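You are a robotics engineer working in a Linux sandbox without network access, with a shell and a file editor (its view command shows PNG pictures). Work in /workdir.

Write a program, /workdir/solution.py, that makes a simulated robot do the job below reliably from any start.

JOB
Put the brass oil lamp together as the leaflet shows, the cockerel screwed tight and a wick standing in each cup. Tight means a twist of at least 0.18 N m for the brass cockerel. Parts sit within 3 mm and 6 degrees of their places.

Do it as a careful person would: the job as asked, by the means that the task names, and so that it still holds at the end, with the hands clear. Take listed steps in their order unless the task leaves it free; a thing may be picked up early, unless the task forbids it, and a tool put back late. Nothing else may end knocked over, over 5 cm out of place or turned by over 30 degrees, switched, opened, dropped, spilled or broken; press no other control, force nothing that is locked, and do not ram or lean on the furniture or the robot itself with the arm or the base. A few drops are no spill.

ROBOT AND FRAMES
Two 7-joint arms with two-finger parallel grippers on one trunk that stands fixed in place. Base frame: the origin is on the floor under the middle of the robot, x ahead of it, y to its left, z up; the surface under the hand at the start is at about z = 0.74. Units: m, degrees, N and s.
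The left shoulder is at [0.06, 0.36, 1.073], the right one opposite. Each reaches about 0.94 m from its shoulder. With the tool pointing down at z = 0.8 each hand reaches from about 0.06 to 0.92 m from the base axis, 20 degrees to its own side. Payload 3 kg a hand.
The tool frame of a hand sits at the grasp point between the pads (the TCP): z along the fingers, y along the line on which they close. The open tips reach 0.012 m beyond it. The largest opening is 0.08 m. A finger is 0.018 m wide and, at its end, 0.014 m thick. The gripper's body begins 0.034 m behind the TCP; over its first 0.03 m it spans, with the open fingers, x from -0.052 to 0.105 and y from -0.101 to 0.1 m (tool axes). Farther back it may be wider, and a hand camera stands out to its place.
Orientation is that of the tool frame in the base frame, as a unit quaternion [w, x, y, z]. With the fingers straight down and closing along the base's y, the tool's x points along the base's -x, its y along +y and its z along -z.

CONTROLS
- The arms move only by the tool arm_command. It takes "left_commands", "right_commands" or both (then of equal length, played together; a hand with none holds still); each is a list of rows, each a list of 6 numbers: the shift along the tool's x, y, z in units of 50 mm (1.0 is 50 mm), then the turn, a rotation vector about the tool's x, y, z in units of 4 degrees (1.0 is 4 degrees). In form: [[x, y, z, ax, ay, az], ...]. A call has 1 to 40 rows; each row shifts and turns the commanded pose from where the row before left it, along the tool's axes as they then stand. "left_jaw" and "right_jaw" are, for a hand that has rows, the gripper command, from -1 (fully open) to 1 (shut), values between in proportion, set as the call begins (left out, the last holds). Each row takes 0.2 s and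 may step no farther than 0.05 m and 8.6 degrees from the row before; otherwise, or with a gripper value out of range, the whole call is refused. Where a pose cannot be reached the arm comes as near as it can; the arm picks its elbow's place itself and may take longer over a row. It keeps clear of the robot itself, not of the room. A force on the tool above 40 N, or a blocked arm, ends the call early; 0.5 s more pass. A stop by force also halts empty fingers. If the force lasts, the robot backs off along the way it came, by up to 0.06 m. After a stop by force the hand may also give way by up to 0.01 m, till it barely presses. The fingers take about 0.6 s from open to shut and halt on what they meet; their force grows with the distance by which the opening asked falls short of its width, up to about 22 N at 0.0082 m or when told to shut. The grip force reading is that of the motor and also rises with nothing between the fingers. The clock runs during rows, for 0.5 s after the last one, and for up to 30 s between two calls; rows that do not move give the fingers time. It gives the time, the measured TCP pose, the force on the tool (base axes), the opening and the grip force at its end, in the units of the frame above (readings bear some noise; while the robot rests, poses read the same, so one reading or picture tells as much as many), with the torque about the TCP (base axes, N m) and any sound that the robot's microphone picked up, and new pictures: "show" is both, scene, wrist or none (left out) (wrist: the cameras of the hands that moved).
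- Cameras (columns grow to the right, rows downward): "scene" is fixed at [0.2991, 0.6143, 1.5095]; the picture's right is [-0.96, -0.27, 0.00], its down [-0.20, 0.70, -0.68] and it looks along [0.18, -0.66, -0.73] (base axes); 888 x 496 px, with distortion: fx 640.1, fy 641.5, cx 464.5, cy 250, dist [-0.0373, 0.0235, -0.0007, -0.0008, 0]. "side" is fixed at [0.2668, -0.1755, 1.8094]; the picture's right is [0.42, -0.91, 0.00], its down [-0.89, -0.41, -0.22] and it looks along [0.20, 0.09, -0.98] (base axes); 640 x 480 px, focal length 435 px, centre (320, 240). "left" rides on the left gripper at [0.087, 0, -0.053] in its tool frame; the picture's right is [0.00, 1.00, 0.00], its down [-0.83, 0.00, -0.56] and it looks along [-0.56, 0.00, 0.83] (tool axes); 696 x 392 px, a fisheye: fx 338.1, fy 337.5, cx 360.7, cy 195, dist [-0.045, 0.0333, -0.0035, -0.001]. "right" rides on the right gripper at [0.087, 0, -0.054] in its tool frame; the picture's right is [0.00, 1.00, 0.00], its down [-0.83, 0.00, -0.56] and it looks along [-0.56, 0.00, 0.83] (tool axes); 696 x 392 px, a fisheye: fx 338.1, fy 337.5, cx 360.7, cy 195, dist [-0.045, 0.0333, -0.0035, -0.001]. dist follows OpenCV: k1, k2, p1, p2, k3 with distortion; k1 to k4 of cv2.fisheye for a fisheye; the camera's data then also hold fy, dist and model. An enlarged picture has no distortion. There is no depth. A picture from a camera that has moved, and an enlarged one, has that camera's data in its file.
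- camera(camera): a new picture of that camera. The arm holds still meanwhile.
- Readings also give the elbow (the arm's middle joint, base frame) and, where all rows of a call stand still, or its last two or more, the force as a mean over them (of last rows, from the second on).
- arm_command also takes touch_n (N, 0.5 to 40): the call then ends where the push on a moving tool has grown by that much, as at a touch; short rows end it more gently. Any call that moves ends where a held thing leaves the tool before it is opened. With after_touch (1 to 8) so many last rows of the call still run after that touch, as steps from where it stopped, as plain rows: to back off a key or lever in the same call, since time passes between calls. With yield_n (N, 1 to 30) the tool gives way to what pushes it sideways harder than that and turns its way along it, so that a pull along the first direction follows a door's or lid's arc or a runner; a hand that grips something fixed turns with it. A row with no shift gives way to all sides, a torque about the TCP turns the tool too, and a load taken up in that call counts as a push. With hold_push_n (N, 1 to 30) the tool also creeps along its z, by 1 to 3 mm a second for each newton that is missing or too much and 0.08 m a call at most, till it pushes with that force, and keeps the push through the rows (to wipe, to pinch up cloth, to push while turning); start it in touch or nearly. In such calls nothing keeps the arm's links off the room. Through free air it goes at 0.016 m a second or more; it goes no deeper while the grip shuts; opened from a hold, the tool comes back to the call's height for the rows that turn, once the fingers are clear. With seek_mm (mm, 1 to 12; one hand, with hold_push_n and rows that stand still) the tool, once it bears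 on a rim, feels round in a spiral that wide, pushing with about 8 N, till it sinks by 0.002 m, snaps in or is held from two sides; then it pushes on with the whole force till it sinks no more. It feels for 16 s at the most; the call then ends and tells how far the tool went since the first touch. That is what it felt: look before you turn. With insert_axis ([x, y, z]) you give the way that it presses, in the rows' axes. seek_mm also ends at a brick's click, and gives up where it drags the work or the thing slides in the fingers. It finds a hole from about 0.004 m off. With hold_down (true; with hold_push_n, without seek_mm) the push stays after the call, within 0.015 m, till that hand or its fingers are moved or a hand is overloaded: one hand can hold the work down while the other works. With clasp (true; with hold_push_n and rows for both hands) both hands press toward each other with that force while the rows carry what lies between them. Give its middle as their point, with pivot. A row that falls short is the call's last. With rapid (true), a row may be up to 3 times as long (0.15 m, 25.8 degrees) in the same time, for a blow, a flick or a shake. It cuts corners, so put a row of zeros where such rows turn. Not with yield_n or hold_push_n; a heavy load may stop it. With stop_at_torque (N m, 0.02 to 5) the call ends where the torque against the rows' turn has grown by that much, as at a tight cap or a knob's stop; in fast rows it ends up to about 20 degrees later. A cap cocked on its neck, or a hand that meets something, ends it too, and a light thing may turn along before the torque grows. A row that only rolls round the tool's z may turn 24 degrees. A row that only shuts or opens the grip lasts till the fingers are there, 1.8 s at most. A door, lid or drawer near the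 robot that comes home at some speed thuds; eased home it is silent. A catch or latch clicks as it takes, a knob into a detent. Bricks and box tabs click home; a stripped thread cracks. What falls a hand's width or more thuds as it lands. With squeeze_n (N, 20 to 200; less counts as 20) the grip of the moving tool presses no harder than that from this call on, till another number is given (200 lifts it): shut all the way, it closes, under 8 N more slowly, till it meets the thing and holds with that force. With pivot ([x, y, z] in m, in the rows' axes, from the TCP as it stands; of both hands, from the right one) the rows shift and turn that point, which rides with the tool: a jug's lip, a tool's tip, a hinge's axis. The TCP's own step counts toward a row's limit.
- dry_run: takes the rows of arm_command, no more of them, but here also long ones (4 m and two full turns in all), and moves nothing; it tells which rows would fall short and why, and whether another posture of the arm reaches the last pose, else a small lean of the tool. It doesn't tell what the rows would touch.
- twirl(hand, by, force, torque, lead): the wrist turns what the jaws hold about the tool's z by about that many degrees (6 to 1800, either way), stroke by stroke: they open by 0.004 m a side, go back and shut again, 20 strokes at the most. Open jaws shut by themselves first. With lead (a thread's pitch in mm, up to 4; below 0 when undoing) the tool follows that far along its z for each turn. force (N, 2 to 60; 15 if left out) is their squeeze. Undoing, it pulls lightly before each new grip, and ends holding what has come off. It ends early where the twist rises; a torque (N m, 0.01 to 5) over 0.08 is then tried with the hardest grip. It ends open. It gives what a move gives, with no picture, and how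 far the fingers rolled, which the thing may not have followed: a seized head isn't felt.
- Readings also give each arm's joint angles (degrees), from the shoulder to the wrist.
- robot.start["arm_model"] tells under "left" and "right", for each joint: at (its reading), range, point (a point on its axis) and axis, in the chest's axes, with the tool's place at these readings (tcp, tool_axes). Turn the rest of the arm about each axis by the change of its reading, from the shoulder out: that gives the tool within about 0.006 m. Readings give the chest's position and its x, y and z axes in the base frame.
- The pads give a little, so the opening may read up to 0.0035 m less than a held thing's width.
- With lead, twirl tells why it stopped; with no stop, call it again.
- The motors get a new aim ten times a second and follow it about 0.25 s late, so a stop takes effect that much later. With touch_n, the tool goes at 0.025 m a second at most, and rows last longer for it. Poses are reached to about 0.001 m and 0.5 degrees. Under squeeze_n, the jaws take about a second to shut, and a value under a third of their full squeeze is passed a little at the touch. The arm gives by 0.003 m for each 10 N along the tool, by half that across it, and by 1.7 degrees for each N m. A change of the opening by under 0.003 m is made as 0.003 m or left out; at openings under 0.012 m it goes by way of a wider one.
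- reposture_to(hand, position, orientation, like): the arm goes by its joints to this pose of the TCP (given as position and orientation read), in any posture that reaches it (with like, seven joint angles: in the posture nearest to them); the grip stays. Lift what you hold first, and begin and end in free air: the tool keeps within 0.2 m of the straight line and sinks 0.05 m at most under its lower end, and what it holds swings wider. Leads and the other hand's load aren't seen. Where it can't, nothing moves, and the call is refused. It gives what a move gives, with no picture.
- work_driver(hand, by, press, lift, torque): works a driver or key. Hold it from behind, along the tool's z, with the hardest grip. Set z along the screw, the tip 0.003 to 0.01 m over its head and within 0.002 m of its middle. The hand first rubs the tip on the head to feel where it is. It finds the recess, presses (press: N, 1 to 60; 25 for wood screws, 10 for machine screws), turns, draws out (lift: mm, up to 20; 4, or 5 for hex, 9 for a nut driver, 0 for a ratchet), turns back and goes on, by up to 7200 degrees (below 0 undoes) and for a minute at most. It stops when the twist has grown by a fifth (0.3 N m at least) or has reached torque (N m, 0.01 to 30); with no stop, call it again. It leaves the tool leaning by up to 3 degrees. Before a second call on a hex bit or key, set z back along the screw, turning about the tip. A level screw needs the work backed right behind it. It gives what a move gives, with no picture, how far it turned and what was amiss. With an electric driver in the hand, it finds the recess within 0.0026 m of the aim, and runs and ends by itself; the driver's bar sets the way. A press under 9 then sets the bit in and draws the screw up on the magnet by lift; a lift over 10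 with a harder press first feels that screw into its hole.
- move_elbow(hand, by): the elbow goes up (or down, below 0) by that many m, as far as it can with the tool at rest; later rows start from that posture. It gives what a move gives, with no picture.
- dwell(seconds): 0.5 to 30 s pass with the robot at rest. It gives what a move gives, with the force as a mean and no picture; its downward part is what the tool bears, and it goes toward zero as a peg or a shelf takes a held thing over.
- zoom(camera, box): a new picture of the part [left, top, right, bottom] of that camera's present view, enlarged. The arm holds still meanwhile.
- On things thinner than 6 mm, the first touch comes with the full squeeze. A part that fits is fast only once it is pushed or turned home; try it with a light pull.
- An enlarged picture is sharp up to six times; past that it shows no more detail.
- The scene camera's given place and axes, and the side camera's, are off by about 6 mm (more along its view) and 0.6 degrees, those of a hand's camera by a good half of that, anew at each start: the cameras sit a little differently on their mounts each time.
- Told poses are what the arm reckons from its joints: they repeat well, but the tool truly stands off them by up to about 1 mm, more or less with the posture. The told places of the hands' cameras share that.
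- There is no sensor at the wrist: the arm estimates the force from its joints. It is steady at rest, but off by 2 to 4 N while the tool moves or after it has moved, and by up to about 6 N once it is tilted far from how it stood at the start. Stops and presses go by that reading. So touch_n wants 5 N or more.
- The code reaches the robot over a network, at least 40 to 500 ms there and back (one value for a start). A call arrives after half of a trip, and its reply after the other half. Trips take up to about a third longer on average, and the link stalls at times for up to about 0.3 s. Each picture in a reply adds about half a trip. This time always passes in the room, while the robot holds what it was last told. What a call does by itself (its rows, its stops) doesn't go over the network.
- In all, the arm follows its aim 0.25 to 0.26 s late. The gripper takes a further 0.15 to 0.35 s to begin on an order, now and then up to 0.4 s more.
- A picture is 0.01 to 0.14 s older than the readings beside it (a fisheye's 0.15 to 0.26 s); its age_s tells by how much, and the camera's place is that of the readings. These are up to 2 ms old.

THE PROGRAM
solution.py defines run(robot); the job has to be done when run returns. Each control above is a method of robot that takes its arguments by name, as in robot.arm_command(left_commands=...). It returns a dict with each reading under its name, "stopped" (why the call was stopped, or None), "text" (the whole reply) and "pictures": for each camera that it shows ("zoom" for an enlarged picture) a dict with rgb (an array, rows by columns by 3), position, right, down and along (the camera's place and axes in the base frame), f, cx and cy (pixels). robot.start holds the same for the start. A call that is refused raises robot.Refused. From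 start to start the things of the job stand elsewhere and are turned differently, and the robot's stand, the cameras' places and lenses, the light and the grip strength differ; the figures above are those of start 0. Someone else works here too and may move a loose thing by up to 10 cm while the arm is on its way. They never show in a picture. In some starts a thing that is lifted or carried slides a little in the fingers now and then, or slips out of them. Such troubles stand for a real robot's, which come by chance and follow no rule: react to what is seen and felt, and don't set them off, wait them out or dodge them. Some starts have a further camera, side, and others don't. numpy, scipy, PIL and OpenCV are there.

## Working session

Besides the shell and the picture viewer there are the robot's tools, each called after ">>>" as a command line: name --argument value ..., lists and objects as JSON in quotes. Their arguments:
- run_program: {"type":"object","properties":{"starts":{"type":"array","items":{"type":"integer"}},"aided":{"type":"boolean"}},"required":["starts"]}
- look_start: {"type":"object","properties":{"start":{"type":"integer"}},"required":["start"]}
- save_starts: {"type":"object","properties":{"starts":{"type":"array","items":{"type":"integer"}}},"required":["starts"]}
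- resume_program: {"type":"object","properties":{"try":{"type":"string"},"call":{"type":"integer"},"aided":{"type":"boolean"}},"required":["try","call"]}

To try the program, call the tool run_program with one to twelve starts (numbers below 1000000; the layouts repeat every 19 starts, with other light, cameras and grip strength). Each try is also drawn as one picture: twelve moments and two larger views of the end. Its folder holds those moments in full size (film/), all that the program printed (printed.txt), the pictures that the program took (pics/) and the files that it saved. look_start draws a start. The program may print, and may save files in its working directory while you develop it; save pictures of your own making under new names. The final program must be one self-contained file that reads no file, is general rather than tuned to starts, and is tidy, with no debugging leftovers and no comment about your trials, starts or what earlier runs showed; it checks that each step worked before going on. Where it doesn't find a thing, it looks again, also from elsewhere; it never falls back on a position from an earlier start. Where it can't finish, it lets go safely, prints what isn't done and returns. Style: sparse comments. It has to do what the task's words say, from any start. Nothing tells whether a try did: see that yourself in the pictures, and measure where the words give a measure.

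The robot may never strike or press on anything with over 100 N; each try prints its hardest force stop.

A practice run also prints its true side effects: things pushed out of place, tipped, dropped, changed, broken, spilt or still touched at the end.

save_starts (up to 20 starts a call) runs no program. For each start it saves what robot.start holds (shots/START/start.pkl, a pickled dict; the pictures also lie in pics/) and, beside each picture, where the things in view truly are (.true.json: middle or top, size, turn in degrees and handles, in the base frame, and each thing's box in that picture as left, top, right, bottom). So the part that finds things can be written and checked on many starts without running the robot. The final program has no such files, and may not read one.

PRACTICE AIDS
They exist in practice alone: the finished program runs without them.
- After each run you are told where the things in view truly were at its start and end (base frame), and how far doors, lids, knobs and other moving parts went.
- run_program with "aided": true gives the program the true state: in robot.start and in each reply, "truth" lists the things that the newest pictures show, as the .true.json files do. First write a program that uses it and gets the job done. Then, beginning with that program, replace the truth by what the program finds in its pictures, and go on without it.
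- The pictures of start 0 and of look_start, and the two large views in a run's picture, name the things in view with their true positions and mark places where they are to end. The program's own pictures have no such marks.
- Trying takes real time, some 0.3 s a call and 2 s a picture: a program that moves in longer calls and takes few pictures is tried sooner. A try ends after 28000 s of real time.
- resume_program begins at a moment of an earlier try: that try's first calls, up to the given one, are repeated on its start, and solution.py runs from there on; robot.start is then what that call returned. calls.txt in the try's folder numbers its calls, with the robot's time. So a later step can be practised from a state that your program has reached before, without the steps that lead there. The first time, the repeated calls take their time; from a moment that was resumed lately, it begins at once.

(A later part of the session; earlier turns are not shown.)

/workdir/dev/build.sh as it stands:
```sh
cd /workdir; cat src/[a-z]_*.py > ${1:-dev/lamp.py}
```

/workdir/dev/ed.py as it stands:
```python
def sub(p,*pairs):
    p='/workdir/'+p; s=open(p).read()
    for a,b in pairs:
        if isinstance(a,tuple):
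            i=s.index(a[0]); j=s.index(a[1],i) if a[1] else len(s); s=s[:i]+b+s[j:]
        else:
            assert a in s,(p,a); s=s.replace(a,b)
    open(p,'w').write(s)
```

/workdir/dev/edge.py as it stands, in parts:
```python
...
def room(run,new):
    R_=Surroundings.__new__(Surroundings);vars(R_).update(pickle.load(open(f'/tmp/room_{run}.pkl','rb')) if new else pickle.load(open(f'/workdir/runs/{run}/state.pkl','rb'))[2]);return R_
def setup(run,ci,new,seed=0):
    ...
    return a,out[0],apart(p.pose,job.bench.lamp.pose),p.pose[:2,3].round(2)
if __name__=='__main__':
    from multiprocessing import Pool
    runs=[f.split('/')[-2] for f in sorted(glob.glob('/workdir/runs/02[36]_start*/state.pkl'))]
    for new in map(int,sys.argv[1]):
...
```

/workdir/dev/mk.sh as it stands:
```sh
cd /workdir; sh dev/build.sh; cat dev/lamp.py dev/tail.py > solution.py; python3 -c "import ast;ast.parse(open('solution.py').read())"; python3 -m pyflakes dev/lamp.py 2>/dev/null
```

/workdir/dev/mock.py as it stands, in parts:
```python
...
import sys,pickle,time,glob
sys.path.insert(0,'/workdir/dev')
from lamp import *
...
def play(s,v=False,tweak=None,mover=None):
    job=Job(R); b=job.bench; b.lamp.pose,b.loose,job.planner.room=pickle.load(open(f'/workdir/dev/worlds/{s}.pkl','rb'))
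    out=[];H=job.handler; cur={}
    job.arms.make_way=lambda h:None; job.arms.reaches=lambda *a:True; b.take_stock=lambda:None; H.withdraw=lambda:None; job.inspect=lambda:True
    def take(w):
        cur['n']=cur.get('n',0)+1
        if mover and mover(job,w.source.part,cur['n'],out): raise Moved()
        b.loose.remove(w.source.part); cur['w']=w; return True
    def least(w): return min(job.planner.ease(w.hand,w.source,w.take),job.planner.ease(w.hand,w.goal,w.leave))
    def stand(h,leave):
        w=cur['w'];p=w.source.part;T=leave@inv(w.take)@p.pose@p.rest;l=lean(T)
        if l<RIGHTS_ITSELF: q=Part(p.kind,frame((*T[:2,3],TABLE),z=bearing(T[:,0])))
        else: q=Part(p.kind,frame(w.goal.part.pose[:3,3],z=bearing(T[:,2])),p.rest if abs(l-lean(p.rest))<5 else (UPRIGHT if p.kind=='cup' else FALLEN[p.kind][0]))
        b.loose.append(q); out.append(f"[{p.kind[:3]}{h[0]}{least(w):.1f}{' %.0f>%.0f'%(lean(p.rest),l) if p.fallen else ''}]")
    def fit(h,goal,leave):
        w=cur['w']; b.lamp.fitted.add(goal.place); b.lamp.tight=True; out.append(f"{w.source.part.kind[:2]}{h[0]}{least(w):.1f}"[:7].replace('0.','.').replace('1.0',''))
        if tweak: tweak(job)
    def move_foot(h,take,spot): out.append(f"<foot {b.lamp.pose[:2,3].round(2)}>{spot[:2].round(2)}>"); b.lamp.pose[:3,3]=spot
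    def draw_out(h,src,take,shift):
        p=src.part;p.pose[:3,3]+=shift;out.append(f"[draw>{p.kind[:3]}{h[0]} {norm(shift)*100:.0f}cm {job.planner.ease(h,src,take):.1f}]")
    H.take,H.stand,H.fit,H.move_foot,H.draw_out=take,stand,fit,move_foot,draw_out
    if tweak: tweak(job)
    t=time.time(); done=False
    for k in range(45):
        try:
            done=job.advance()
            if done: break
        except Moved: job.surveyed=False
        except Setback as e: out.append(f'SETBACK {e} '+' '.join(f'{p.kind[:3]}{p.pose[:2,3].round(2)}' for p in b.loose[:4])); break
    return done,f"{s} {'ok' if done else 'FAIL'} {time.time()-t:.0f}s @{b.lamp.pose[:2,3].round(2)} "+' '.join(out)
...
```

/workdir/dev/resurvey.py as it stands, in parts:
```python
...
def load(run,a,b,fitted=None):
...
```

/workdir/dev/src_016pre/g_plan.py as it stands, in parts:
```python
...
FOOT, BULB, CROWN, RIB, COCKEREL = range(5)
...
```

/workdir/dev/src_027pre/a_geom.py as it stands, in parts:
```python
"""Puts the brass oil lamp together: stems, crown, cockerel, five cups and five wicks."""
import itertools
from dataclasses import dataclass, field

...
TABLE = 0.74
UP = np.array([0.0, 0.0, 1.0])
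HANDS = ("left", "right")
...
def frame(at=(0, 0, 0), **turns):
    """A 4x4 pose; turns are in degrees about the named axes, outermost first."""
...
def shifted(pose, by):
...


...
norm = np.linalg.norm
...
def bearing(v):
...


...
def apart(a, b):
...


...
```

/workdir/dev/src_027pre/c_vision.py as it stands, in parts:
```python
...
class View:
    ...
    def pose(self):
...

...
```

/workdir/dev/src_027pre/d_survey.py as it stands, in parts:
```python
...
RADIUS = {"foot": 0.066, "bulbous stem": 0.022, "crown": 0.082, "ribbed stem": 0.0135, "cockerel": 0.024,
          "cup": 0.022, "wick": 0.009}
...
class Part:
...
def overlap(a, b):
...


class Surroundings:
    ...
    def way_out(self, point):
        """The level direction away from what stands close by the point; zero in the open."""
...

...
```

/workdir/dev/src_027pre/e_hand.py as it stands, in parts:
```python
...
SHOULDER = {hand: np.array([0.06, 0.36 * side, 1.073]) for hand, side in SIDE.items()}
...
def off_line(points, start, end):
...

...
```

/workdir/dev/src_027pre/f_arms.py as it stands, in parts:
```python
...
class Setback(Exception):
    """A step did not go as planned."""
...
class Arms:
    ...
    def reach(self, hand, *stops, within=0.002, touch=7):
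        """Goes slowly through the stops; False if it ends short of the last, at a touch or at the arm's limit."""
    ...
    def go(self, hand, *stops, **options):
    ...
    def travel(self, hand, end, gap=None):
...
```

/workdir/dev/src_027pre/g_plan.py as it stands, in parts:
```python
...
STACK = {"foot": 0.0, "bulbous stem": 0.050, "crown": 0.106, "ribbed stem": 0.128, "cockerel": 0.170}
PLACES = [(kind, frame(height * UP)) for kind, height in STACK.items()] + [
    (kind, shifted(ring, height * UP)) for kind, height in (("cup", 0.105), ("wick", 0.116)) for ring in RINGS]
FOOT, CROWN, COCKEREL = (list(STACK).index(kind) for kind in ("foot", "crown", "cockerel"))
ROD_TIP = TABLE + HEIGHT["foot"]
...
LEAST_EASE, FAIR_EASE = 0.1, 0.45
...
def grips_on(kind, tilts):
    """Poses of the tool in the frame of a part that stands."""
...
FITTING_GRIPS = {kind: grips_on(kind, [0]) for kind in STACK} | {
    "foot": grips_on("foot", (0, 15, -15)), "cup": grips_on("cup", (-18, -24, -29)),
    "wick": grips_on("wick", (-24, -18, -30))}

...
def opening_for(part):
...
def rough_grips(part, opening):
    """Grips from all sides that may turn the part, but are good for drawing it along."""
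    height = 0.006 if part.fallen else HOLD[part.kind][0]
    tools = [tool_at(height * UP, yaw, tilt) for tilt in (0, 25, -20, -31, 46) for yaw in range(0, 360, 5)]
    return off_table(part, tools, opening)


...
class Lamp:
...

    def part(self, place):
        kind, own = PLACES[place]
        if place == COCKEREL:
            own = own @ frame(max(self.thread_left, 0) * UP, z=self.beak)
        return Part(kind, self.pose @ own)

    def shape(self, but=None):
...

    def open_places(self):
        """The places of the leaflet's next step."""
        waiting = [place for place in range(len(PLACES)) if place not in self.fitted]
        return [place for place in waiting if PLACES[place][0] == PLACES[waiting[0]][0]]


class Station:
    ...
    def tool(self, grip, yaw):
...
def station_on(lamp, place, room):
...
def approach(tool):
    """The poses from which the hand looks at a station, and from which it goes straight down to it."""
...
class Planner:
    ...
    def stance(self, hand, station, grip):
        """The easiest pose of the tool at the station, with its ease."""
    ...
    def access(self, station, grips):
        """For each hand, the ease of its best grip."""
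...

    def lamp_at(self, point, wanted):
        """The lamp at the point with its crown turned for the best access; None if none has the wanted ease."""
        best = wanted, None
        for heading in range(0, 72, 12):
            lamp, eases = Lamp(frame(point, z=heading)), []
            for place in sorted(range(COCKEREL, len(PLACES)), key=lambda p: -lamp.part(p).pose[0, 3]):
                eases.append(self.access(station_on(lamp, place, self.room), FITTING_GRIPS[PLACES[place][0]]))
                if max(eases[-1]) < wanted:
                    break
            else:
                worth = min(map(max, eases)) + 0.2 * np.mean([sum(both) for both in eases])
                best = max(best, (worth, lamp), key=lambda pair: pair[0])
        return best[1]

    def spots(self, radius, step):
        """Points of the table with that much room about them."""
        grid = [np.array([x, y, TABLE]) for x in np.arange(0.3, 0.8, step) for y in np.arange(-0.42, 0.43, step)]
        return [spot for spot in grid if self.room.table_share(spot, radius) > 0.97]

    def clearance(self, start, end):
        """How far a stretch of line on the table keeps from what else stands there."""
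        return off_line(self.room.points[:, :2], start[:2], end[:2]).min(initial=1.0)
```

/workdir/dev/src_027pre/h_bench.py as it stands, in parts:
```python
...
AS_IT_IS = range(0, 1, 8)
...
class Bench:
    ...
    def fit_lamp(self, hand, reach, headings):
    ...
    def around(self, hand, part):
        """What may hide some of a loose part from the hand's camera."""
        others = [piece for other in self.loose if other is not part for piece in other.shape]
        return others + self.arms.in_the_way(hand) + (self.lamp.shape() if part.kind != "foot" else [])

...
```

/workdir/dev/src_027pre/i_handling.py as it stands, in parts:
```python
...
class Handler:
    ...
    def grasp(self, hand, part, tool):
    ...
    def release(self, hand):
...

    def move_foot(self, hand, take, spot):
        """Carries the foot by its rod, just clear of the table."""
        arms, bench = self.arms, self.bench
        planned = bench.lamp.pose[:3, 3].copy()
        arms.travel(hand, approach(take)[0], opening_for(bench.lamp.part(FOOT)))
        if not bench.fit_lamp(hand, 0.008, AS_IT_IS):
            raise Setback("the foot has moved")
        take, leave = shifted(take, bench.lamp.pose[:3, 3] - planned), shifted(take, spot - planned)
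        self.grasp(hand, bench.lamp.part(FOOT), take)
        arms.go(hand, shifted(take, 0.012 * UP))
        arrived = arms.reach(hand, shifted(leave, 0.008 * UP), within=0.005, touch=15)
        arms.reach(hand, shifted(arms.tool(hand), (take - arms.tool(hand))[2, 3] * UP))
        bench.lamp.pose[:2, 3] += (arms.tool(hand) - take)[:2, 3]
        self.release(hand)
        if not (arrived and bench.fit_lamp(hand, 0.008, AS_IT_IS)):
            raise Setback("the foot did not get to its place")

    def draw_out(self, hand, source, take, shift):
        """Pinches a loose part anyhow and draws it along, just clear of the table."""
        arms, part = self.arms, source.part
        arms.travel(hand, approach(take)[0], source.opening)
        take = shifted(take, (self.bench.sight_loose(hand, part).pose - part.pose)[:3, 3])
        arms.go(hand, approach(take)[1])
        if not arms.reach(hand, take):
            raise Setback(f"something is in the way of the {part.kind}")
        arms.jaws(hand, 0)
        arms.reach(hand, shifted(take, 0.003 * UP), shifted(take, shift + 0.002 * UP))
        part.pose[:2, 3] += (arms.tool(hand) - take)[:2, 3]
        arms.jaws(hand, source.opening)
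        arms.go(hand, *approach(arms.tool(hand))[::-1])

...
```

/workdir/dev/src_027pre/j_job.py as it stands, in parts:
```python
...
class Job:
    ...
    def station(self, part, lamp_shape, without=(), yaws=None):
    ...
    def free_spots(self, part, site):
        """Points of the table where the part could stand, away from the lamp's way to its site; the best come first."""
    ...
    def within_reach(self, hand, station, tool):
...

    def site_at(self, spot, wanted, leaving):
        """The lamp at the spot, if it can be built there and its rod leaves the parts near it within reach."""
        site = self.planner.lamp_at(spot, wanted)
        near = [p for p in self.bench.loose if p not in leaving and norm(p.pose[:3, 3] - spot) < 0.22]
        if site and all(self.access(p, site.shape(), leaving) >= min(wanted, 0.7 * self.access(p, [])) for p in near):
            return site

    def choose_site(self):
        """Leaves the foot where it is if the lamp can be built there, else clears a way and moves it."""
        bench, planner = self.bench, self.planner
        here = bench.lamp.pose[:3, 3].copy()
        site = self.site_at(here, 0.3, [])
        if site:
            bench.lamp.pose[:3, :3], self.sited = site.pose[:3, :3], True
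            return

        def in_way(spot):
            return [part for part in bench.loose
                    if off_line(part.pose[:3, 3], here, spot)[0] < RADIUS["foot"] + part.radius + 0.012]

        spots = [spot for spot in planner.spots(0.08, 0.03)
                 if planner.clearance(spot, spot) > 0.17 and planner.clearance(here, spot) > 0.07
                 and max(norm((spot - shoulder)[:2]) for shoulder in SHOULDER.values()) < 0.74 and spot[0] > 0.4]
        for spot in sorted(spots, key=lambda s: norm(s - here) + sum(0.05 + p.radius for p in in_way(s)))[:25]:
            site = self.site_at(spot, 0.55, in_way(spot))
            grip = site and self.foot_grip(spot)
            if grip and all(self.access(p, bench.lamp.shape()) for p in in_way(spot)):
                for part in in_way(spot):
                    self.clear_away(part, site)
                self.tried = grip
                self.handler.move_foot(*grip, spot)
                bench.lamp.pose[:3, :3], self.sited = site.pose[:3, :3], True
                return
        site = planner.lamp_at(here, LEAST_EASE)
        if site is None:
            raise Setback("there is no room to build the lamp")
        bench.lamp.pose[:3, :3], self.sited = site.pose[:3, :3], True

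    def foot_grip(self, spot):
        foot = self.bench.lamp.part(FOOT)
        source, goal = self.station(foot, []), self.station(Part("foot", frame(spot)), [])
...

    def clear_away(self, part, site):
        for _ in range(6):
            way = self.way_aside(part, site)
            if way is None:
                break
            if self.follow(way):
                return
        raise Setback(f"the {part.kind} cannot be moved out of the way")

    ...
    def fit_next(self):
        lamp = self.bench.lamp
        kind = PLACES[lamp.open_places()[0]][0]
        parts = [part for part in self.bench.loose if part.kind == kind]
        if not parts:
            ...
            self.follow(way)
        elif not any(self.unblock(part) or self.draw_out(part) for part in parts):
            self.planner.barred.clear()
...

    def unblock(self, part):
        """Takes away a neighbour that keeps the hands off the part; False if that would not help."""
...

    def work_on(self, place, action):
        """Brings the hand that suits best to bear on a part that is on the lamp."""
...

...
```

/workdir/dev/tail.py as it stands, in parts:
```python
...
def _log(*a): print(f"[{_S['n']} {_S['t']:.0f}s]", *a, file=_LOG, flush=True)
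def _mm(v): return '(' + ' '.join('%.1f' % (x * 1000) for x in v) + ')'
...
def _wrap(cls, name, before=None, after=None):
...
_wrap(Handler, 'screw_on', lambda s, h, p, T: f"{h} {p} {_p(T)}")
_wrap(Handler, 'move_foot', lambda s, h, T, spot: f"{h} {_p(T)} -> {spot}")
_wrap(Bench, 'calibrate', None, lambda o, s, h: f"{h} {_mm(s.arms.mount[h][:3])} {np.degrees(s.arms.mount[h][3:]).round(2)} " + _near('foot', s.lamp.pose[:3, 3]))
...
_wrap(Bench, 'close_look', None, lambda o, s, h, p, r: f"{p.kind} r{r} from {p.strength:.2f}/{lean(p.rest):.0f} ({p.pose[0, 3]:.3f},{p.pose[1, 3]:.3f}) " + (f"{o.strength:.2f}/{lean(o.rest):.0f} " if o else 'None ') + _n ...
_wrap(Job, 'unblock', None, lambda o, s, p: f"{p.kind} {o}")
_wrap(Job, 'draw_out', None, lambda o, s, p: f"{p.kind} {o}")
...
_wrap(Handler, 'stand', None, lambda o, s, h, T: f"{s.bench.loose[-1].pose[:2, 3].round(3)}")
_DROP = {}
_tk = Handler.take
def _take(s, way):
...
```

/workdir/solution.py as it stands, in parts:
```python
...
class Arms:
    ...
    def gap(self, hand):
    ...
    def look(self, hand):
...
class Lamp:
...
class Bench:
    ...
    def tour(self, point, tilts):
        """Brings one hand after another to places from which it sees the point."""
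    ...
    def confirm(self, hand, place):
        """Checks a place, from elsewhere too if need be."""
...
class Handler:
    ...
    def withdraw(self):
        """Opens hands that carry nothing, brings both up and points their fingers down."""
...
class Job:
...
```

```bash
cd /workdir/dev; cat > /tmp/e1.py <<'EOF'
import sys; sys.path.insert(0,'/workdir/dev')
from ed import sub
sub('src/a_geom.py',("import itertools\n","import copy\nimport itertools\n"))
sub('src/g_plan.py',
("""FOOT, CROWN, COCKEREL = (list(STACK).index(kind) for kind in ("foot", "crown", "cockerel"))""",
 """FOOT, BULB, CROWN, RIBS, COCKEREL = range(len(STACK))"""),
("""    "foot": grips_on("foot", (0, 15, -15)), "cup": grips_on("cup", (-18, -24, -29)),
    "wick": grips_on("wick", (-24, -18, -30))}""",
 """    "cup": grips_on("cup", (-18, -24, -29)), "wick": grips_on("wick", (-24, -18, -30))}"""),
("for tilt in (0, 25, -20, -31, 46) for yaw in range(0, 360, 5)]","for tilt in (0, 25, -20, -31, 46, 58) for yaw in range(0, 360, 5)]"),
("""    def part(self, place):
        kind, own""","""    def at(self, pose):
        twin = copy.copy(self)
        twin.pose = pose
        return twin

    def part(self, place):
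        kind, own"""),
("""    def open_places(self):""",'''    def handle(self):
        """The part by which the lamp is carried, and the grips on it. The ribbed stem leaves only the rod's tip bare."""
        top = self.part(COCKEREL if COCKEREL in self.fitted else FOOT)
        rise = 0.028 * (top.kind == "foot" and RIBS in self.fitted)
        return top, [shifted(grip, rise * UP) for grip in grips_on(top.kind, (0, 15, -15))]

    def open_places(self):'''),
(("    def lamp_at(self, point, wanted):","    def spots(self"),'''    def lamp_at(self, lamp, point, wanted):
        """The lamp at the point, a crown yet to come turned for the best access; None without the wanted ease."""
        best = wanted, None
        for heading in [bearing(lamp.pose[:, 0])] if CROWN in lamp.fitted else range(0, 72, 12):
            site, eases = lamp.at(frame(point, z=heading)), []
            for place in sorted(range(COCKEREL, len(PLACES)), key=lambda p: -site.part(p).pose[0, 3]):
                eases.append(self.access(station_on(site, place, self.room), FITTING_GRIPS[PLACES[place][0]]))
                if max(eases[-1]) < wanted:
                    break
            else:
                worth = min(map(max, eases)) + 0.2 * np.mean([sum(both) for both in eases])
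                best = max(best, (worth, site), key=lambda pair: pair[0])
        return best[1]

'''),
(("    def clearance(self, start, end):",None),'''    def clearance(self, start, end, height=0.0):
        """How far a stretch of line on the table keeps from what else stands there and is over that height."""
        points = self.room.points[self.room.points[:, 2] > TABLE + height]
        return off_line(points[:, :2], start[:2], end[:2]).min(initial=1.0)


'''))
sub('src/h_bench.py',
("""(self.lamp.shape() if part.kind != "foot" else [])""","""self.lamp.shape(but=FOOT if part.kind == "foot" else None)"""))
sub('src/i_handling.py',
(("    def move_foot(self","    def draw_out(self"),'''    def move_lamp(self, hand, take, spot):
        """Carries the lamp just clear of the table. The cockerel may come loose by that, and is tightened anew."""
        arms, bench, lamp = self.arms, self.bench, self.bench.lamp
        planned = lamp.pose[:3, 3].copy()
        arms.travel(hand, approach(take)[0], opening_for(lamp.part(FOOT)))
        if not bench.fit_lamp(hand, 0.008, AS_IT_IS):
            raise Setback("the lamp has moved")
        take, leave = shifted(take, lamp.pose[:3, 3] - planned), shifted(take, spot - planned)
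        lamp.tight = False
        self.grasp(hand, lamp.handle()[0], take)
        arms.go(hand, shifted(take, 0.012 * UP))
        arrived = arms.reach(hand, shifted(leave, 0.008 * UP), within=0.005, touch=15)
        arms.reach(hand, shifted(arms.tool(hand), (take - arms.tool(hand))[2, 3] * UP))
        lamp.pose[:2, 3] += (arms.tool(hand) - take)[:2, 3]
        self.release(hand)
        if not (arrived and bench.fit_lamp(hand, 0.008, range(-6, 7, 6))):
            raise Setback("the lamp did not get to its place")

'''),
("""        arms.go(hand, approach(take)[1])
        if not arms.reach(hand, take):
""","""        if not arms.reach(hand, approach(take)[1], take):
"""))
sub('src/j_job.py',
(("    def site_at(self","    def clear_away(self"),'''    def site_at(self, spot, wanted, leaving):
        """The lamp at the spot, if it can be built there and leaves the parts near it within reach."""
        site = self.planner.lamp_at(self.bench.lamp, spot, wanted)
        near = [p for p in self.bench.loose if p not in leaving and norm(p.pose[:3, 3] - spot) < 0.22]
        if site and all(self.access(p, site.shape(), leaving) >= min(wanted, 0.7 * self.access(p, [])) for p in near):
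            return site

    def choose_site(self):
        """Leaves the foot where it is if the lamp can be built there, else moves it."""
        lamp, here = self.bench.lamp, self.bench.lamp.pose[:3, 3].copy()
        site = (self.site_at(here, 0.3, []) or self.move_lamp(self.sites(), 0.55, lambda site: True)
                or self.planner.lamp_at(lamp, here, LEAST_EASE))
        if site is None:
            raise Setback("there is no room to build the lamp")
        lamp.pose[:3, :3], self.sited = site.pose[:3, :3], True

    def sites(self):
        """Open spots within the reach of both hands to which the lamp can be carried."""
        planner, here = self.planner, self.bench.lamp.pose[:3, 3]
        overhang = 0.09 * (CROWN in self.bench.lamp.fitted)
        return [spot for spot in planner.spots(0.08, 0.03)
                if planner.clearance(spot, spot) > 0.17 and spot[0] > 0.4
                and planner.clearance(here, spot) > 0.07 and planner.clearance(here, spot, 0.09) > overhang
                and max(norm((spot - shoulder)[:2]) for shoulder in SHOULDER.values()) < 0.74]

    def move_lamp(self, spots, wanted, suits):
        """Clears a way and carries the lamp to the handiest of the spots that suits; returns that site, or None."""
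        bench, here = self.bench, self.bench.lamp.pose[:3, 3].copy()

        def in_way(spot):
            return [part for part in bench.loose if (part.pose[:3, 3] - here) @ (spot - here) > 0
                    and off_line(part.pose[:3, 3], here, spot)[0] < RADIUS["foot"] + part.radius + 0.012]

        for spot in sorted(spots, key=lambda s: norm(s - here) + sum(0.05 + p.radius for p in in_way(s)))[:25]:
            site = self.site_at(spot, wanted, in_way(spot))
            grip = site and self.lamp_grip(spot)
            if grip and all(self.access(p, bench.lamp.shape()) for p in in_way(spot)) and suits(site):
                for part in in_way(spot):
                    self.clear_away(part, site)
                self.tried = grip
                self.handler.move_lamp(*grip, spot)
                return site

    def lamp_grip(self, spot):
        (top, grips), shift = self.bench.lamp.handle(), spot - self.bench.lamp.pose[:3, 3]
        source, goal = self.station(top, []), self.station(Part(top.kind, shifted(top.pose, shift)), [])
        takes = []
        for hand, grip in itertools.product(HANDS, grips):
            ease, take = self.planner.stance(hand, source, grip)
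            if ease:
                takes.append((min(ease, self.planner.ease(hand, goal, shifted(take, shift))), hand, take))
        ease, *grip = max(takes, key=lambda entry: entry[0], default=(0,))
        return grip if ease > FAIR_EASE else None

'''),
("        elif not any(self.unblock(part) or self.draw_out(part) for part in parts):",
 "        elif not any(remedy(part) for remedy in (self.unblock, self.draw_out, self.shift_lamp) for part in parts):"),
(("    def draw_out(self","    def work_on(self"),'''    def pinches(self, part, lamp_shape, wanted):
        """A station for taking the part anyhow, and the easiest of the hands' poses there."""
        planner, source = self.planner, self.station(part, lamp_shape)
        source.opening, out = min(2 * part.radius + 0.016, 0.08), planner.room.way_out(part.pose[:3, 3])
        # The map errs on the safe side, and the hand goes there by touch.
        source.fixed = source.fixed - 0.007 * out
        tools = [shifted(source.tool(grip, 0), 0.003 * out) for grip in rough_grips(part, source.opening)]
        rated = [(planner.ease(hand, source, tool, wanted), hand, tool) for tool in tools for hand in HANDS]
        return source, [take for ease, *take in sorted(rated, key=lambda entry: -entry[0])[:6] if ease]

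    def draw_out(self, part):
        """Draws a part that no proper grip gets at into the open; False if that cannot be done."""
        source, takes = self.pinches(part, self.bench.lamp.shape(), LEAST_EASE)
        shifts = [spot - part.pose[:3, 3] for spot in self.free_spots(part, self.bench.lamp)]
        for shift in sorted((shift for shift in shifts if norm(shift) > 0.04), key=norm)[:20]:
            for hand, take in takes:
                clear = all(self.planner.ease(hand, source, shifted(take, share * shift), LEAST_EASE)
                            for share in np.linspace(0, 1, 6))
                if clear and self.within_reach(hand, source, take):
                    self.tried, self.surveyed, self.setbacks = (hand, take), False, self.setbacks + 1
                    self.handler.draw_out(hand, source, take, shift)
                    return True
        return False

    def shift_lamp(self, part):
        """Carries the lamp away from a part that it keeps the hands off; False if that would not help."""
        farther = max(apart(part.pose, self.bench.lamp.pose) + 0.06, 0.3)
        spots = [spot for spot in self.sites() if norm(spot - part.pose[:3, 3]) > farther]
        return bool(self.pinches(part, [], LEAST_EASE)[1]
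                    and self.move_lamp(spots, 0.3, lambda site: self.pinches(part, site.shape(), 0.15)[1]))

'''))
sub('dev/mock.py',("H.take,H.stand,H.fit,H.move_foot,H.draw_out","H.take,H.stand,H.fit,H.move_lamp,H.draw_out"))
sub('dev/tail.py',("_wrap(Handler, 'move_foot'","_wrap(Handler, 'move_lamp'"),
("_wrap(Job, 'unblock'","_wrap(Job, 'shift_lamp', None, lambda o, s, p: f\"{p.kind} {o}\")\n_wrap(Job, 'unblock'"))
EOF
python3 /tmp/e1.py; sh build.sh; cd /workdir; python3 dev/lint.py; awk 'length>120{print FILENAME": "FNR}' src/*.py; grep -n "BULB" src/*.py; tail -c 200 src/g_plan.py | cat -A | tail -5; tail -c 100 dev/src_027pre/g_plan.py | cat -A | tail -4
```

```text
once: ['BULB', 'numpy']
undefined: {'touch'}
ignore {'mask'}
long: [983]
src/g_plan.py: 108
src/g_plan.py:6:FOOT, BULB, CROWN, RIBS, COCKEREL = range(len(STACK))
 else stands there and is over that height."""$
        points = self.room.points[self.room.points[:, 2] > TABLE + height]$
        return off_line(points[:, :2], start[:2], end[:2]).min(initial=1.0)$
$
$
s there."""$
        return off_line(self.room.points[:, :2], start[:2], end[:2]).min(initial=1.0)$
$
$
```

```bash
cd /workdir/dev; export OMP_NUM_THREADS=1; cat > /tmp/e2.py <<'EOF'
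import sys; sys.path.insert(0,'/workdir/dev')
from ed import sub
sub('src/g_plan.py',
("FOOT, BULB, CROWN, RIBS, COCKEREL = range(len(STACK))",
 """FOOT, CROWN, RIBS, COCKEREL = (list(STACK).index(kind) for kind in ("foot", "crown", "ribbed stem", "cockerel"))"""),
("The part by which the lamp is carried, and the grips on it. The ribbed stem leaves only the rod's tip bare.",
 "The part by which the lamp is carried, and the grips on it. Over the ribs only the rod's tip is bare."))
EOF
python3 /tmp/e2.py; sh build.sh; cat > edge4.py <<'EOF'
"""whole mock job, with one part slipping to the leaflet's foot when its turn has come"""
from edge import *
import mock
RUNS=[f.split('/')[-2] for f in sorted(glob.glob('/workdir/runs/02[36]_start*/state.pkl'))]
def go(run,ci):
    s=setup(run,ci,1)
    if not s: return None
    j0,p0=s;kind=p0.kind
    lp,loose,_=pickle.load(open(f'/workdir/runs/{run}/state.pkl','rb'))
    pickle.dump((lp,[Part(k,T) for k,T in loose],room(run,1)),open('/workdir/dev/worlds/999.pkl','wb'))
    st={}
    def mover(job,part,n,out):
        nxt=PLACES[job.bench.lamp.open_places()[0]][0]
        if 'x' in st or part.kind!=kind or nxt!=kind or (kind in('cup','wick') and len(job.bench.lamp.open_places())>3): return False
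        st['x']=1
        if any(overlap(p0,q) for q in job.bench.loose if q is not part): out.append('(skip)');return False
        part.pose,part.rest=p0.pose.copy(),p0.rest;del out[:];out.append(f'!{part.pose[:2,3].round(2)}');return True
    def tweak(job):
        if 'w' not in st:
            st['w']=1;job.handler.screw_on=lambda *a:setattr(job.bench.lamp,'tight',True)
    try: return mock.play(999,mover=mover,tweak=tweak)
    finally: os.remove('/workdir/dev/worlds/999.pkl')
import os
if __name__=='__main__':
    for ci in map(int,sys.argv[1]):
        n=k=0
        for run in RUNS:
            if len(sys.argv)>2 and run[9:] not in sys.argv[2:]: continue
            r=go(run,ci)
            if r:
                n+=1;k+=r[0];print(ci,run[9:],re.sub(r' (cu|wi|co|ri|cr)[lr][.\d]*','',r[1][4:])[:170],flush=True)
        print('==',ci,k,'of',n,flush=True)
EOF
time timeout 570 python3 edge4.py 1
```

```text
1 108 ok 44s @[ 0.51 -0.06] ![0.82 0.02] <foot [ 0.63 -0.  ]>[ 0.51 -0.06]> [draw>cupl 8cm 0.3] [cupl0.3 18>0]
1 109 ok 21s @[0.48 0.21] ![0.76 0.07] <foot [0.56 0.17]>[0.48 0.21]> [draw>cupr 7cm 0.4] [cupr0.7 18>0]
1 110 FAIL 10s @[0.6  0.15] ![0.9  0.02] SETBACK no hand can bring the cup to its place wic[0.5  0.06] wic[ 0.58 -0.17] cup[0.9  0.02] wic[ 0.77 -0.12]
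1 111 ok 15s @[0.51 0.01] ![0.82 0.1 ] [draw>cupl 8cm 0.2] [cupl0.3 18>0]
1 112 ok 34s @[0.51 0.03] ![ 0.82 -0.07] <foot [ 0.58 -0.07]>[0.51 0.03]> [cupr0.2 18>18]
1 113 ok 27s @[0.51 0.06] ![0.9  0.12] <foot [0.64 0.06]>[0.51 0.06]> [draw>cupl 14cm 0.1] [cupl0.9 18>0]
1 114 ok 23s @[0.45 0.06] ![ 0.73 -0.07] <foot [ 0.52 -0.  ]>[0.45 0.06]> [draw>cupr 11cm 0.5] [cupl0.9 18>0]
1 115 ok 25s @[0.48 0.12] ![ 0.75 -0.04] <foot [0.57 0.04]>[0.48 0.12]> [draw>cupr 7cm 0.2] [cupr0.6 18>0]
1 116 ok 13s @[ 0.6 -0. ] ![0.87 0.14] <foot [0.68 0.06]>[ 0.6 -0. ]> [draw>cupl 10cm 0.3] [cupl0.7 18>0] [wicr0.5]
1 117 ok 15s @[ 0.44 -0.03] ![0.77 0.04] [draw>cupl 9cm 0.4] [cupl0.4 18>0]
1 118 ok 16s @[0.54 0.12] ![0.83 0.03] <foot [0.71 0.12]>[0.54 0.12]> [draw>cupr 9cm 0.2] [cupr1.0 18>0]
1 119 ok 22s @[ 0.51 -0.03] ![0.77 0.15] <foot [0.57 0.1 ]>[ 0.51 -0.03]> [draw>cupl 8cm 0.3] [cupl0.7 18>0]
1 132 ok 13s @[0.64 0.06] ![ 0.88 -0.22] [draw>cupr 10cm 0.4] [cupr0.8 18>0]
1 133 ok 22s @[ 0.42 -0.  ] ![0.74 0.03] <foot [ 0.52 -0.  ]>[ 0.42 -0.  ]> [draw>cupl 8cm 0.3] [cupl0.1 18>18]
1 134 ok 24s @[0.45 0.12] ![0.77 0.06] <foot [0.57 0.04]>[0.45 0.12]> [cupr0.3 18>0]
1 135 ok 13s @[ 0.57 -0.03] ![0.86 0.06] <foot [0.68 0.06]>[ 0.57 -0.03]> [draw>cupl 10cm 0.2] [cupl0.4 18>0] [wicr0.3]
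1 136 ok 14s @[ 0.44 -0.03] ![0.79 0.17] [draw>cupl 7cm 0.4] [cupl1.0 18>0]
1 137 ok 25s @[0.45 0.18] ![ 0.83 -0.06] <foot [0.71 0.12]>[0.57 0.12]> <foot [0.57 0.12]>[0.51 0.15]> <foot [0.51 0.15]>[0.45 0.18]> [draw>cupr 14cm 0.4] [cupr0.5 18>0]
1 138 ok 16s @[0.45 0.15] ![0.78 0.14] <foot [0.57 0.1 ]>[0.45 0.15]> [cupl0.2 18>18]
1 139 ok 25s @[ 0.48 -0.  ] ![0.76 0.11] <foot [0.56 0.04]>[ 0.48 -0.  ]> [draw>cupl 8cm 0.3] [cupl0.4 18>0]
1 140 ok 31s @[0.63 0.03] ![ 0.84 -0.17] [draw>cupr 6cm 0.4] [cupr0.6 18>0]
1 141 ok 16s @[0.51 0.03] ![ 0.8  -0.06] <foot [ 0.68 -0.02]>[0.51 0.03]> [draw>cupr 15cm 0.2] [cupr0.7 18>0]
1 142 ok 11s @[0.66 0.03] ![ 0.88 -0.15] [draw>cupr 10cm 0.6] [cupr0.2 18>18]
1 143 ok 28s @[0.6  0.03] ![0.88 0.25] [draw>cupl 10cm 0.4] [cupl1.0 18>0]
== 1 23 of 24
real	8m22.440s
user	8m12.869s
sys	0m8.333s
```

```bash
cd /workdir/dev; export OMP_NUM_THREADS=1; (python3 edge4.py 3 > /tmp/edge4_3.txt 2>&1; python3 edge4.py 75 108 111 114 116 119 133 135 139 141 > /tmp/edge4_57.txt 2>&1) & cd /workdir; grep -n "calibrate\|site_at" runs/026_start139/log.txt | cut -c1-160; sed -n 425,447p runs/026_start139/calls.txt; grep -n "fit lamp\|fit cockerel\|examine" runs/026_start139/log.txt | tail -8 | cut -c1-140; tail -12 runs/025_start126/solution.py
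```

```text
1:[25 35s]    calibrate -> left (1.0 -1.6 -7.7) [ 0.06 -0.25 -0.15] err(0.1 1.3 -0.0) tilt0 0.8s
5:[41 62s]    calibrate -> right (-0.6 -2.9 -2.1) [ 0.34  0.08 -0.19] err(-0.2 -0.4 -0.0) tilt0 0.8s
7:[41 62s]    site_at -> [0.556 0.042 0.74 ] 12 6.4s
42:[112 174s]    site_at -> [0.556 0.043 0.74 ] 12 7.1s
425 698.2 s arm_command
426 698.3 s dry_run
427 698.4 s dry_run
428 703.5 s arm_command
429 705.8 s move_elbow
430 707.6 s arm_command
431 707.6 s zoom
432 708.9 s arm_command
433 709.0 s zoom
434 710.9 s arm_command
435 712.3 s arm_command
436 713.7 s arm_command
437 717.8 s arm_command
438 719.2 s arm_command
439 719.2 s zoom
440 719.5 s zoom
441 720.8 s arm_command
442 722.4 s arm_command
443 723.5 s arm_command
444 725.1 s arm_command
445 725.1 s zoom
446 728.0 s arm_command
447 728.0 s dry_run
161:[352 594s]    examine -> 7 0.9 0.1s
175:[374 623s]    examine -> 9 0.2 0.1s
184:[403 663s]    fit lamp s=0.65 d(1.9 -3.2) turn 0.0 err(-0.2 0.7 -0.0) tilt0 1.5s
199:[424 692s]    examine -> 5 1.1 0.1s
211:[445 725s]    examine -> 8 0.6 0.1s
217:[466 749s]    fit lamp s=0.62 d(7.1 4.9) turn 0.1 err(0.3 1.0 0.0) tilt0 1.9s
225:[485 774s]    fit lamp s=0.63 d(2.9 -1.6) turn -0.0 err(0.2 0.6 0.0) tilt0 1.6s
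232:[503 796s]    fit lamp s=0.66 d(2.9 -0.5) turn -0.1 err(0.5 -0.6 -0.0) tilt0 1.7s
    arms.reach(hand, tool)
    zero = arms.torque(hand)
    arms.jaws(hand, 0)
    out = []
    for i in range(24):
        arms.play({hand: [[0, 0, 0, 0, 0, -0.25], STILL, STILL]})
        out.append("%.2f" % (arms.torque(hand) - zero))
    print("gap", arms.gap(hand), "Mz by degree", *out)
    before = arms.torque(hand)
    arms.jaws(hand, 0.05)
    print("drop", before - arms.torque(hand))
    arms.go(hand, *approach(arms.tool(hand))[::-1])
```

```bash
cd /workdir; cat > dev/res139.py <<'EOF'

_ji = Job.__init__
def _jinit(s, robot):
    _ji(s, robot); b = s.bench
    b.lamp = Lamp(frame((.556, .043, TABLE), z=12)); b.lamp.fitted = {0, 1, 2, 3, 4, 5, 7, 8, 9}; b.lamp.tight = True
    s.arms.mount['left'][:] = [.001, -.0016, -.0077, *np.radians([.06, -.25, -.15])]
    s.arms.mount['right'][:] = [-.0006, -.0029, -.0021, *np.radians([.34, .08, -.19])]
    b.calibrated = set(HANDS); s.sited = s.set_aside = True
    for h in HANDS: s.arms.look(h)
    s.handler.withdraw()
    b.confirm(next(b.tour(b.lamp.pose[:3, 3] + .2 * UP, (10, 25))), COCKEREL)
Job.__init__ = _jinit
EOF
cat > /tmp/e3.py <<'EOF'
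import sys; sys.path.insert(0,'/workdir/dev')
from ed import sub
sub('dev/tail.py',("_DROP = {}\n",'''_rc = Arms.reach
def _reach(s, h, *stops, **k):
    f0 = s.now[h + '_ft_force']; o = _rc(s, h, *stops, **k)
    if k.get('touch') == 15 or _sys._getframe(1).f_code.co_name in ('move_lamp', 'draw_out'): _log('   reach', o, 'F', f0, '->', s.now[h + '_ft_force'], 'M', s.now[h + '_moment'], 'off' + _mm((s.tool(h) - stops[-1])[:3, 3]), 'gap', s.gap(h))
    return o
Arms.reach = _reach
_DROP = {}
'''))
EOF
python3 /tmp/e3.py; sh dev/mk.sh; cat dev/res139.py >> solution.py
```

```text
(no output)
```

>>> resume_program --try "026_start139" --call 445 --aided true

```text
start 139: the program ran to its end; ended at 1111 s after 296 calls; force stops 0; side effects: none; picture: runs/027_start139/film.png
truly, at the start (base frame, m): lamp foot middle [0.556, 0.042, 0.831], turned 92.0 degrees; bulbous stem middle [0.416, 0.198, 0.768], turned -128.0 degrees; five-armed crown middle [0.642, 0.279, 0.751], turned -4.0 degrees; ribbed stem middle [0.402, -0.101, 0.761], turned 62.0 degrees; oil cup middle [0.594, -0.083, 0.751], turned 58.0 degrees; cotton wick middle [0.71, -0.083, 0.757], turned -72.0 degrees; oil cup middle [0.632, 0.154, 0.751], turned 89.0 degrees; cotton wick middle [0.347, -0.276, 0.757], turned -101.0 degrees; oil cup middle [0.419, -0.253, 0.751], turned -116.0 degrees; cotton wick middle [0.704, -0.252, 0.757], turned 70.0 degrees; oil cup middle [0.507, -0.157, 0.751], turned 156.0 degrees; cotton wick middle [0.653, -0.119, 0.757], turned -20.0 degrees; oil cup middle [0.631, -0.213, 0.751], turned 63.0 degrees; cotton wick middle [0.719, 0.11, 0.757], turned 135.0 degrees; brass cockerel middle [0.359, 0.32, 0.774], turned 69.0 degrees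; fudge middle [0.591, -0.389, 0.758], turned -6.0 degrees
truly, at the end (base frame, m): lamp foot middle [0.556, 0.042, 0.831], turned 92.0 degrees; bulbous stem middle [0.556, 0.042, 0.818], turned -132.0 degrees; five-armed crown middle [0.55, 0.044, 0.857], turned 66.0 degrees; ribbed stem middle [0.556, 0.042, 0.889], turned 96.0 degrees; oil cup middle [0.589, -0.016, 0.856], turned 58.0 degrees; cotton wick middle [0.495, 0.068, 0.873], turned -95.0 degrees; oil cup middle [0.563, 0.107, 0.856], turned 42.0 degrees; cotton wick middle [0.619, 0.053, 0.873], turned 178.0 degrees; oil cup middle [0.62, 0.054, 0.856], turned 170.0 degrees; cotton wick middle [0.513, -0.008, 0.873], turned 162.0 degrees; oil cup middle [0.496, 0.068, 0.856], turned 162.0 degrees; cotton wick middle [0.589, -0.016, 0.873], turned 39.0 degrees; oil cup middle [0.512, -0.007, 0.856], turned -25.0 degrees; cotton wick middle [0.563, 0.107, 0.873], turned -35.0 degrees; brass cockerel middle [0.556, 0.042, 0.944], turned 112.0 degrees; red box left front ear middle [0.407, -0.563, 0.741], turned to -0.0 degrees (shut 90.0, open 0.0)
truly, parts that move: red box left front ear turns from 90 (shut) to 0 (open) degrees: -0 at the start, -0 to -0 on the way, -0 at the end
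Setback: stopped in row 4 (left hand): the held thing left the tool; the commanded pose is now the measured one.
Setback: stopped in row 3 (left hand): the arm was blocked; the commanded pose is now the measured one.
Setback: stopped in row 3 (right hand): the arm was blocked (forearm on something outside); the commanded pose is now the measured one.
DONE 296 calls 1110.7 s
```

```bash
cd /workdir; grep -v "   fit \|still_there\|   load\|opened\|lower" runs/027_start139/log.txt | cut -c1-220 | head -90
```

```text
[10 738s]    elbow left [0.2121, 0.3222, 1.36] 
[12 738s]    examine -> 4 0.4 1.9s
[28 760s]    find_loose -> missing [] wic:0.89(0.653,-0.120) wic:0.85(0.709,-0.083) wic:0.84(0.388,-0.002) wic:0.83(0.705,-0.253) wic:0.80(0.345,-0.278) cup:0.79(0.759,0.157) 0.3s
[28 760s]    best_way -> None 0.1s
[28 760s]    way_aside -> cup [0.759 0.157] None 0.5s
[28 760s]    unblock -> cup False 0.3s
[29 760s] draw_out left (0.756 0.157 0.759 y-5 t-20) (-68.6 23.2 0.0)
[32 770s]    close_look -> cup r0.012 from 0.79/0 (0.759,0.157) 0.85/18 err(1.0 1.2 5.0) tilt16 4.1s
[33 779s]    reach True F [0.7, -0.4, 0.4] -> [0.4, 2.5, 1.4] M [-0.18, 0.1, -0.08] off(-0.2 -0.1 0.0) gap 0.0601
[35 784s]    reach True F [0.5, 2.4, 1.3] -> [1.3, 0.2, -0.2] M [0.08, 0.09, -0.02] off(-0.2 0.0 0.7) gap 0.0421
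[37 787s]    draw_out -> cup True 5.1s
[39 790s]    TRUTH new oil cup [0.694, 0.181, 0.751] tilt 0 [0.74, 0.762]
[52 809s]    elbow left [0.178, 0.3319, 1.376] 
[54 810s]    find_loose -> missing [] cup:1.09(0.694,0.181) wic:1.07(0.653,-0.119) wic:1.05(0.388,-0.002) wic:1.04(0.708,-0.083) wic:1.03(0.704,-0.252) wic:1.00(0.346,-0.278) 0.3s
[54 810s]    best_way -> 1.08 0.1s
[56 810s] take cup left ease 1.08 (0.694 0.181 0.759 y-30 t-18) -> place 6 (0.564 0.108 0.864 y-97 t-18)
[59 816s]    close_look -> cup r0.012 from 1.09/0 (0.694,0.181) 0.87/0 err(-0.2 0.2 -0.0) tilt0 0.1s
[63 821s]    grasp -> gap 0.043 off(0.4 -0.3 -0.1) grip 26.7 0.1s
[64 822s]    arm left {} [0.6702, 0.1943, 0.8552] F [3.5, -0.3, 0.7] Mz -0.08 gap 0.0016 the held thing left the tool; the comman  
[64 822s] SETBACK stopped in row 4 (left hand): the held thing left the tool; the commanded pose is now the measured one
[71 830s]    TRUTH new oil cup [0.683, 0.189, 0.751] tilt 0 [0.74, 0.762]
[88 850s]    close_look -> cup r0.02 from 0.69/0 (0.683,0.188) 0.92/0 err(0.9 0.2 -0.0) tilt0 0.1s
[88 850s]    find_loose -> missing [] wic:1.04(0.345,-0.277) wic:1.03(0.388,-0.001) wic:1.02(0.704,-0.253) wic:1.01(0.709,-0.084) wic:0.90(0.653,-0.119) cup:0.92(0.684,0.189) 0.3s
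[88 850s]    best_way -> 1.13 0.1s
[90 850s] take cup left ease 1.13 (0.684 0.189 0.759 y-15 t-18) -> place 6 (0.564 0.107 0.864 y-97 t-18)
[93 855s]    close_look -> cup r0.012 from 0.92/0 (0.684,0.189) 0.87/0 err(-0.0 1.5 -0.0) tilt0 0.1s
[94 856s]    arm left {} [0.6719, 0.1948, 0.8198] F [1.3, 0.7, 1.5] Mz -0.05 gap 0.0589 the arm was blocked; the commanded pose   
[94 856s] SETBACK stopped in row 3 (left hand): the arm was blocked; the commanded pose is now the measured one
[94 856s]    grasp failed gap 0.0589 off(-11.1 4.3 60.8) low 65.6
[113 878s]    elbow left [0.1232, 0.2421, 1.3709] 
[115 879s]    find_loose -> missing [] cup:1.10(0.683,0.189) wic:1.06(0.704,-0.253) wic:1.05(0.652,-0.119) wic:1.03(0.709,-0.083) wic:1.02(0.388,-0.002) wic:0.95(0.346,-0.278) 0.2s
[115 879s]    best_way -> 1.02 0.1s
[117 879s] take cup left ease 1.02 (0.683 0.189 0.759 y-30 t-18) -> place 6 (0.564 0.107 0.864 y-97 t-18)
[119 884s]    elbow left [0.1569, 0.2921, 1.3769] 
[121 886s]    close_look -> cup r0.012 from 1.10/0 (0.683,0.189) 0.86/0 err(-0.0 1.4 0.0) tilt0 0.1s
[125 891s]    grasp -> gap 0.0427 off(0.5 0.5 -0.2) grip 27.4 0.1s
[135 903s]    examine -> 6 1.4 0.1s
[135 903s]    best_way -> 1.08 0.5s
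[137 903s] take wick left ease 1.08 (0.346 -0.278 0.772 y-90 t-30) -> place 10 (0.621 0.056 0.888 y-154 t-30)
[139 908s]    elbow left [0.0771, 0.2191, 1.3668] 
[141 910s]    close_look -> wick r0.012 from 0.95/0 (0.346,-0.278) 0.88/0 err(1.1 -0.4 0.0) tilt0 0.1s
[145 915s]    grasp -> gap 0.0049 off(0.6 0.1 0.5) grip 27.6 0.1s
[148 921s]    elbow left [0.2911, 0.2312, 1.2652] 
[156 928s]    examine -> 10 2.5 0.1s
[157 928s] centre_wick left 10 (0.622 0.054 0.888 y-154 t-30)
[159 932s]    elbow left [0.2979, 0.2531, 1.27] 
[161 933s]    examine -> 10 2.5 0.1s
[165 937s]    grasp -> gap 0.0047 off(0.4 -0.5 0.2) grip 27.4 0.1s
[170 942s]    examine -> 10 1.5 0.1s
[170 942s]    best_way -> 1.08 0.4s
[173 948s] take wick right ease 1.08 (0.652 -0.119 0.772 y45 t-30) -> place 14 (0.589 -0.016 0.888 y-256 t-30)
[175 954s]    elbow right [0.1571, -0.4011, 1.382] 
[177 956s]    close_look -> wick r0.012 from 1.05/0 (0.652,-0.119) 0.94/0 err(-0.3 -1.2 0.0) tilt0 0.1s
[181 960s]    grasp -> gap 0.0049 off(0.2 0.8 -0.2) grip 27.1 0.1s
[184 966s]    elbow right [0.1989, -0.3357, 1.367] 
[192 973s]    examine -> 14 0.5 0.1s
[192 973s]    best_way -> 1.08 0.5s
[195 978s] take wick left ease 1.08 (0.388 -0.002 0.772 y-15 t-24) -> place 11 (0.564 0.106 0.888 y-97 t-24)
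[197 983s]    elbow left [0.1008, 0.4431, 1.3859] 
[199 985s]    close_look -> wick r0.012 from 1.02/0 (0.388,-0.002) 0.97/0 err(-0.0 1.1 0.0) tilt0 0.1s
[203 989s]    grasp -> gap 0.0047 off(0.6 0.3 -0.0) grip 26.9 0.1s
[206 997s]    elbow left [0.1478, 0.3792, 1.3869] 
[214 1003s]    examine -> 11 0.4 0.1s
[214 1003s]    best_way -> 1.06 0.2s
[217 1008s] take wick right ease 1.06 (0.704 -0.253 0.772 y-45 t-24) -> place 13 (0.512 -0.005 0.888 y47 t-24)
[219 1012s]    elbow right [0.173, -0.271, 1.3662] 
[221 1014s]    close_look -> wick r0.012 from 1.06/0 (0.704,-0.253) 1.00/0 err(-1.0 0.3 0.0) tilt0 0.1s
[225 1019s]    grasp -> gap 0.0047 off(0.1 0.1 -0.0) grip 26.6 0.1s
[228 1025s]    elbow right [0.1069, -0.3801, 1.3959] 
[233 1030s]    arm right {'touch_n': 7} [0.5123, -0.0086, 0.89] F [0.0, 0.7, 1.7] Mz -0.03 gap 0.0047 the force on the tool changed by as much  
[236 1033s]    examine -> 13 1.4 0.1s
[236 1033s]    best_way -> 0.75 0.1s
[238 1033s] take wick right ease 0.75 (0.709 -0.083 0.772 y0 t-18) -> place 12 (0.497 0.068 0.888 y20 t-18)
[240 1037s]    elbow right [0.1921, -0.254, 1.353] 
[242 1039s]    close_look -> wick r0.012 from 1.03/0 (0.709,-0.083) 0.96/0 err(-1.5 -1.1 0.0) tilt0 0.1s
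[243 1040s]    arm right {} [0.6963, -0.0832, 0.8311] F [0.3, 0.3, -1.1] Mz -0.16 gap 0.0227 the arm was blocked (forearm on somethin  
[243 1040s] SETBACK stopped in row 3 (right hand): the arm was blocked (forearm on something outside); the commanded pose is now the measured one
[243 1040s]    grasp failed gap 0.0227 off(-12.2 0.9 59.1) low 76.9
[264 1065s]    find_loose -> missing [] wic:1.03(0.710,-0.083) 0.1s
[264 1065s]    best_way -> 0.77 0.1s
[267 1071s] take wick right ease 0.77 (0.710 -0.083 0.772 y45 t-24) -> place 12 (0.496 0.069 0.888 y21 t-24)
[269 1077s]    elbow right [0.21, -0.3371, 1.3621] 
[271 1079s]    close_look -> wick r0.012 from 1.03/0 (0.710,-0.083) 0.98/0 err(-0.5 -1.2 0.0) tilt0 0.1s
[275 1084s]    grasp -> gap 0.0049 off(0.3 0.6 0.3) grip 27.2 0.1s
[285 1096s]    examine -> 12 0.4 0.1s
[288 1105s]    elbow left [0.2671, 0.2102, 1.2759] 
[290 1106s]    examine -> 14 0.3 0.1s
[291 1106s]    examine -> 13 1.4 0.1s
[292 1106s]    examine -> 12 0.6 0.1s
[293 1106s]    examine -> 11 0.4 0.1s
```

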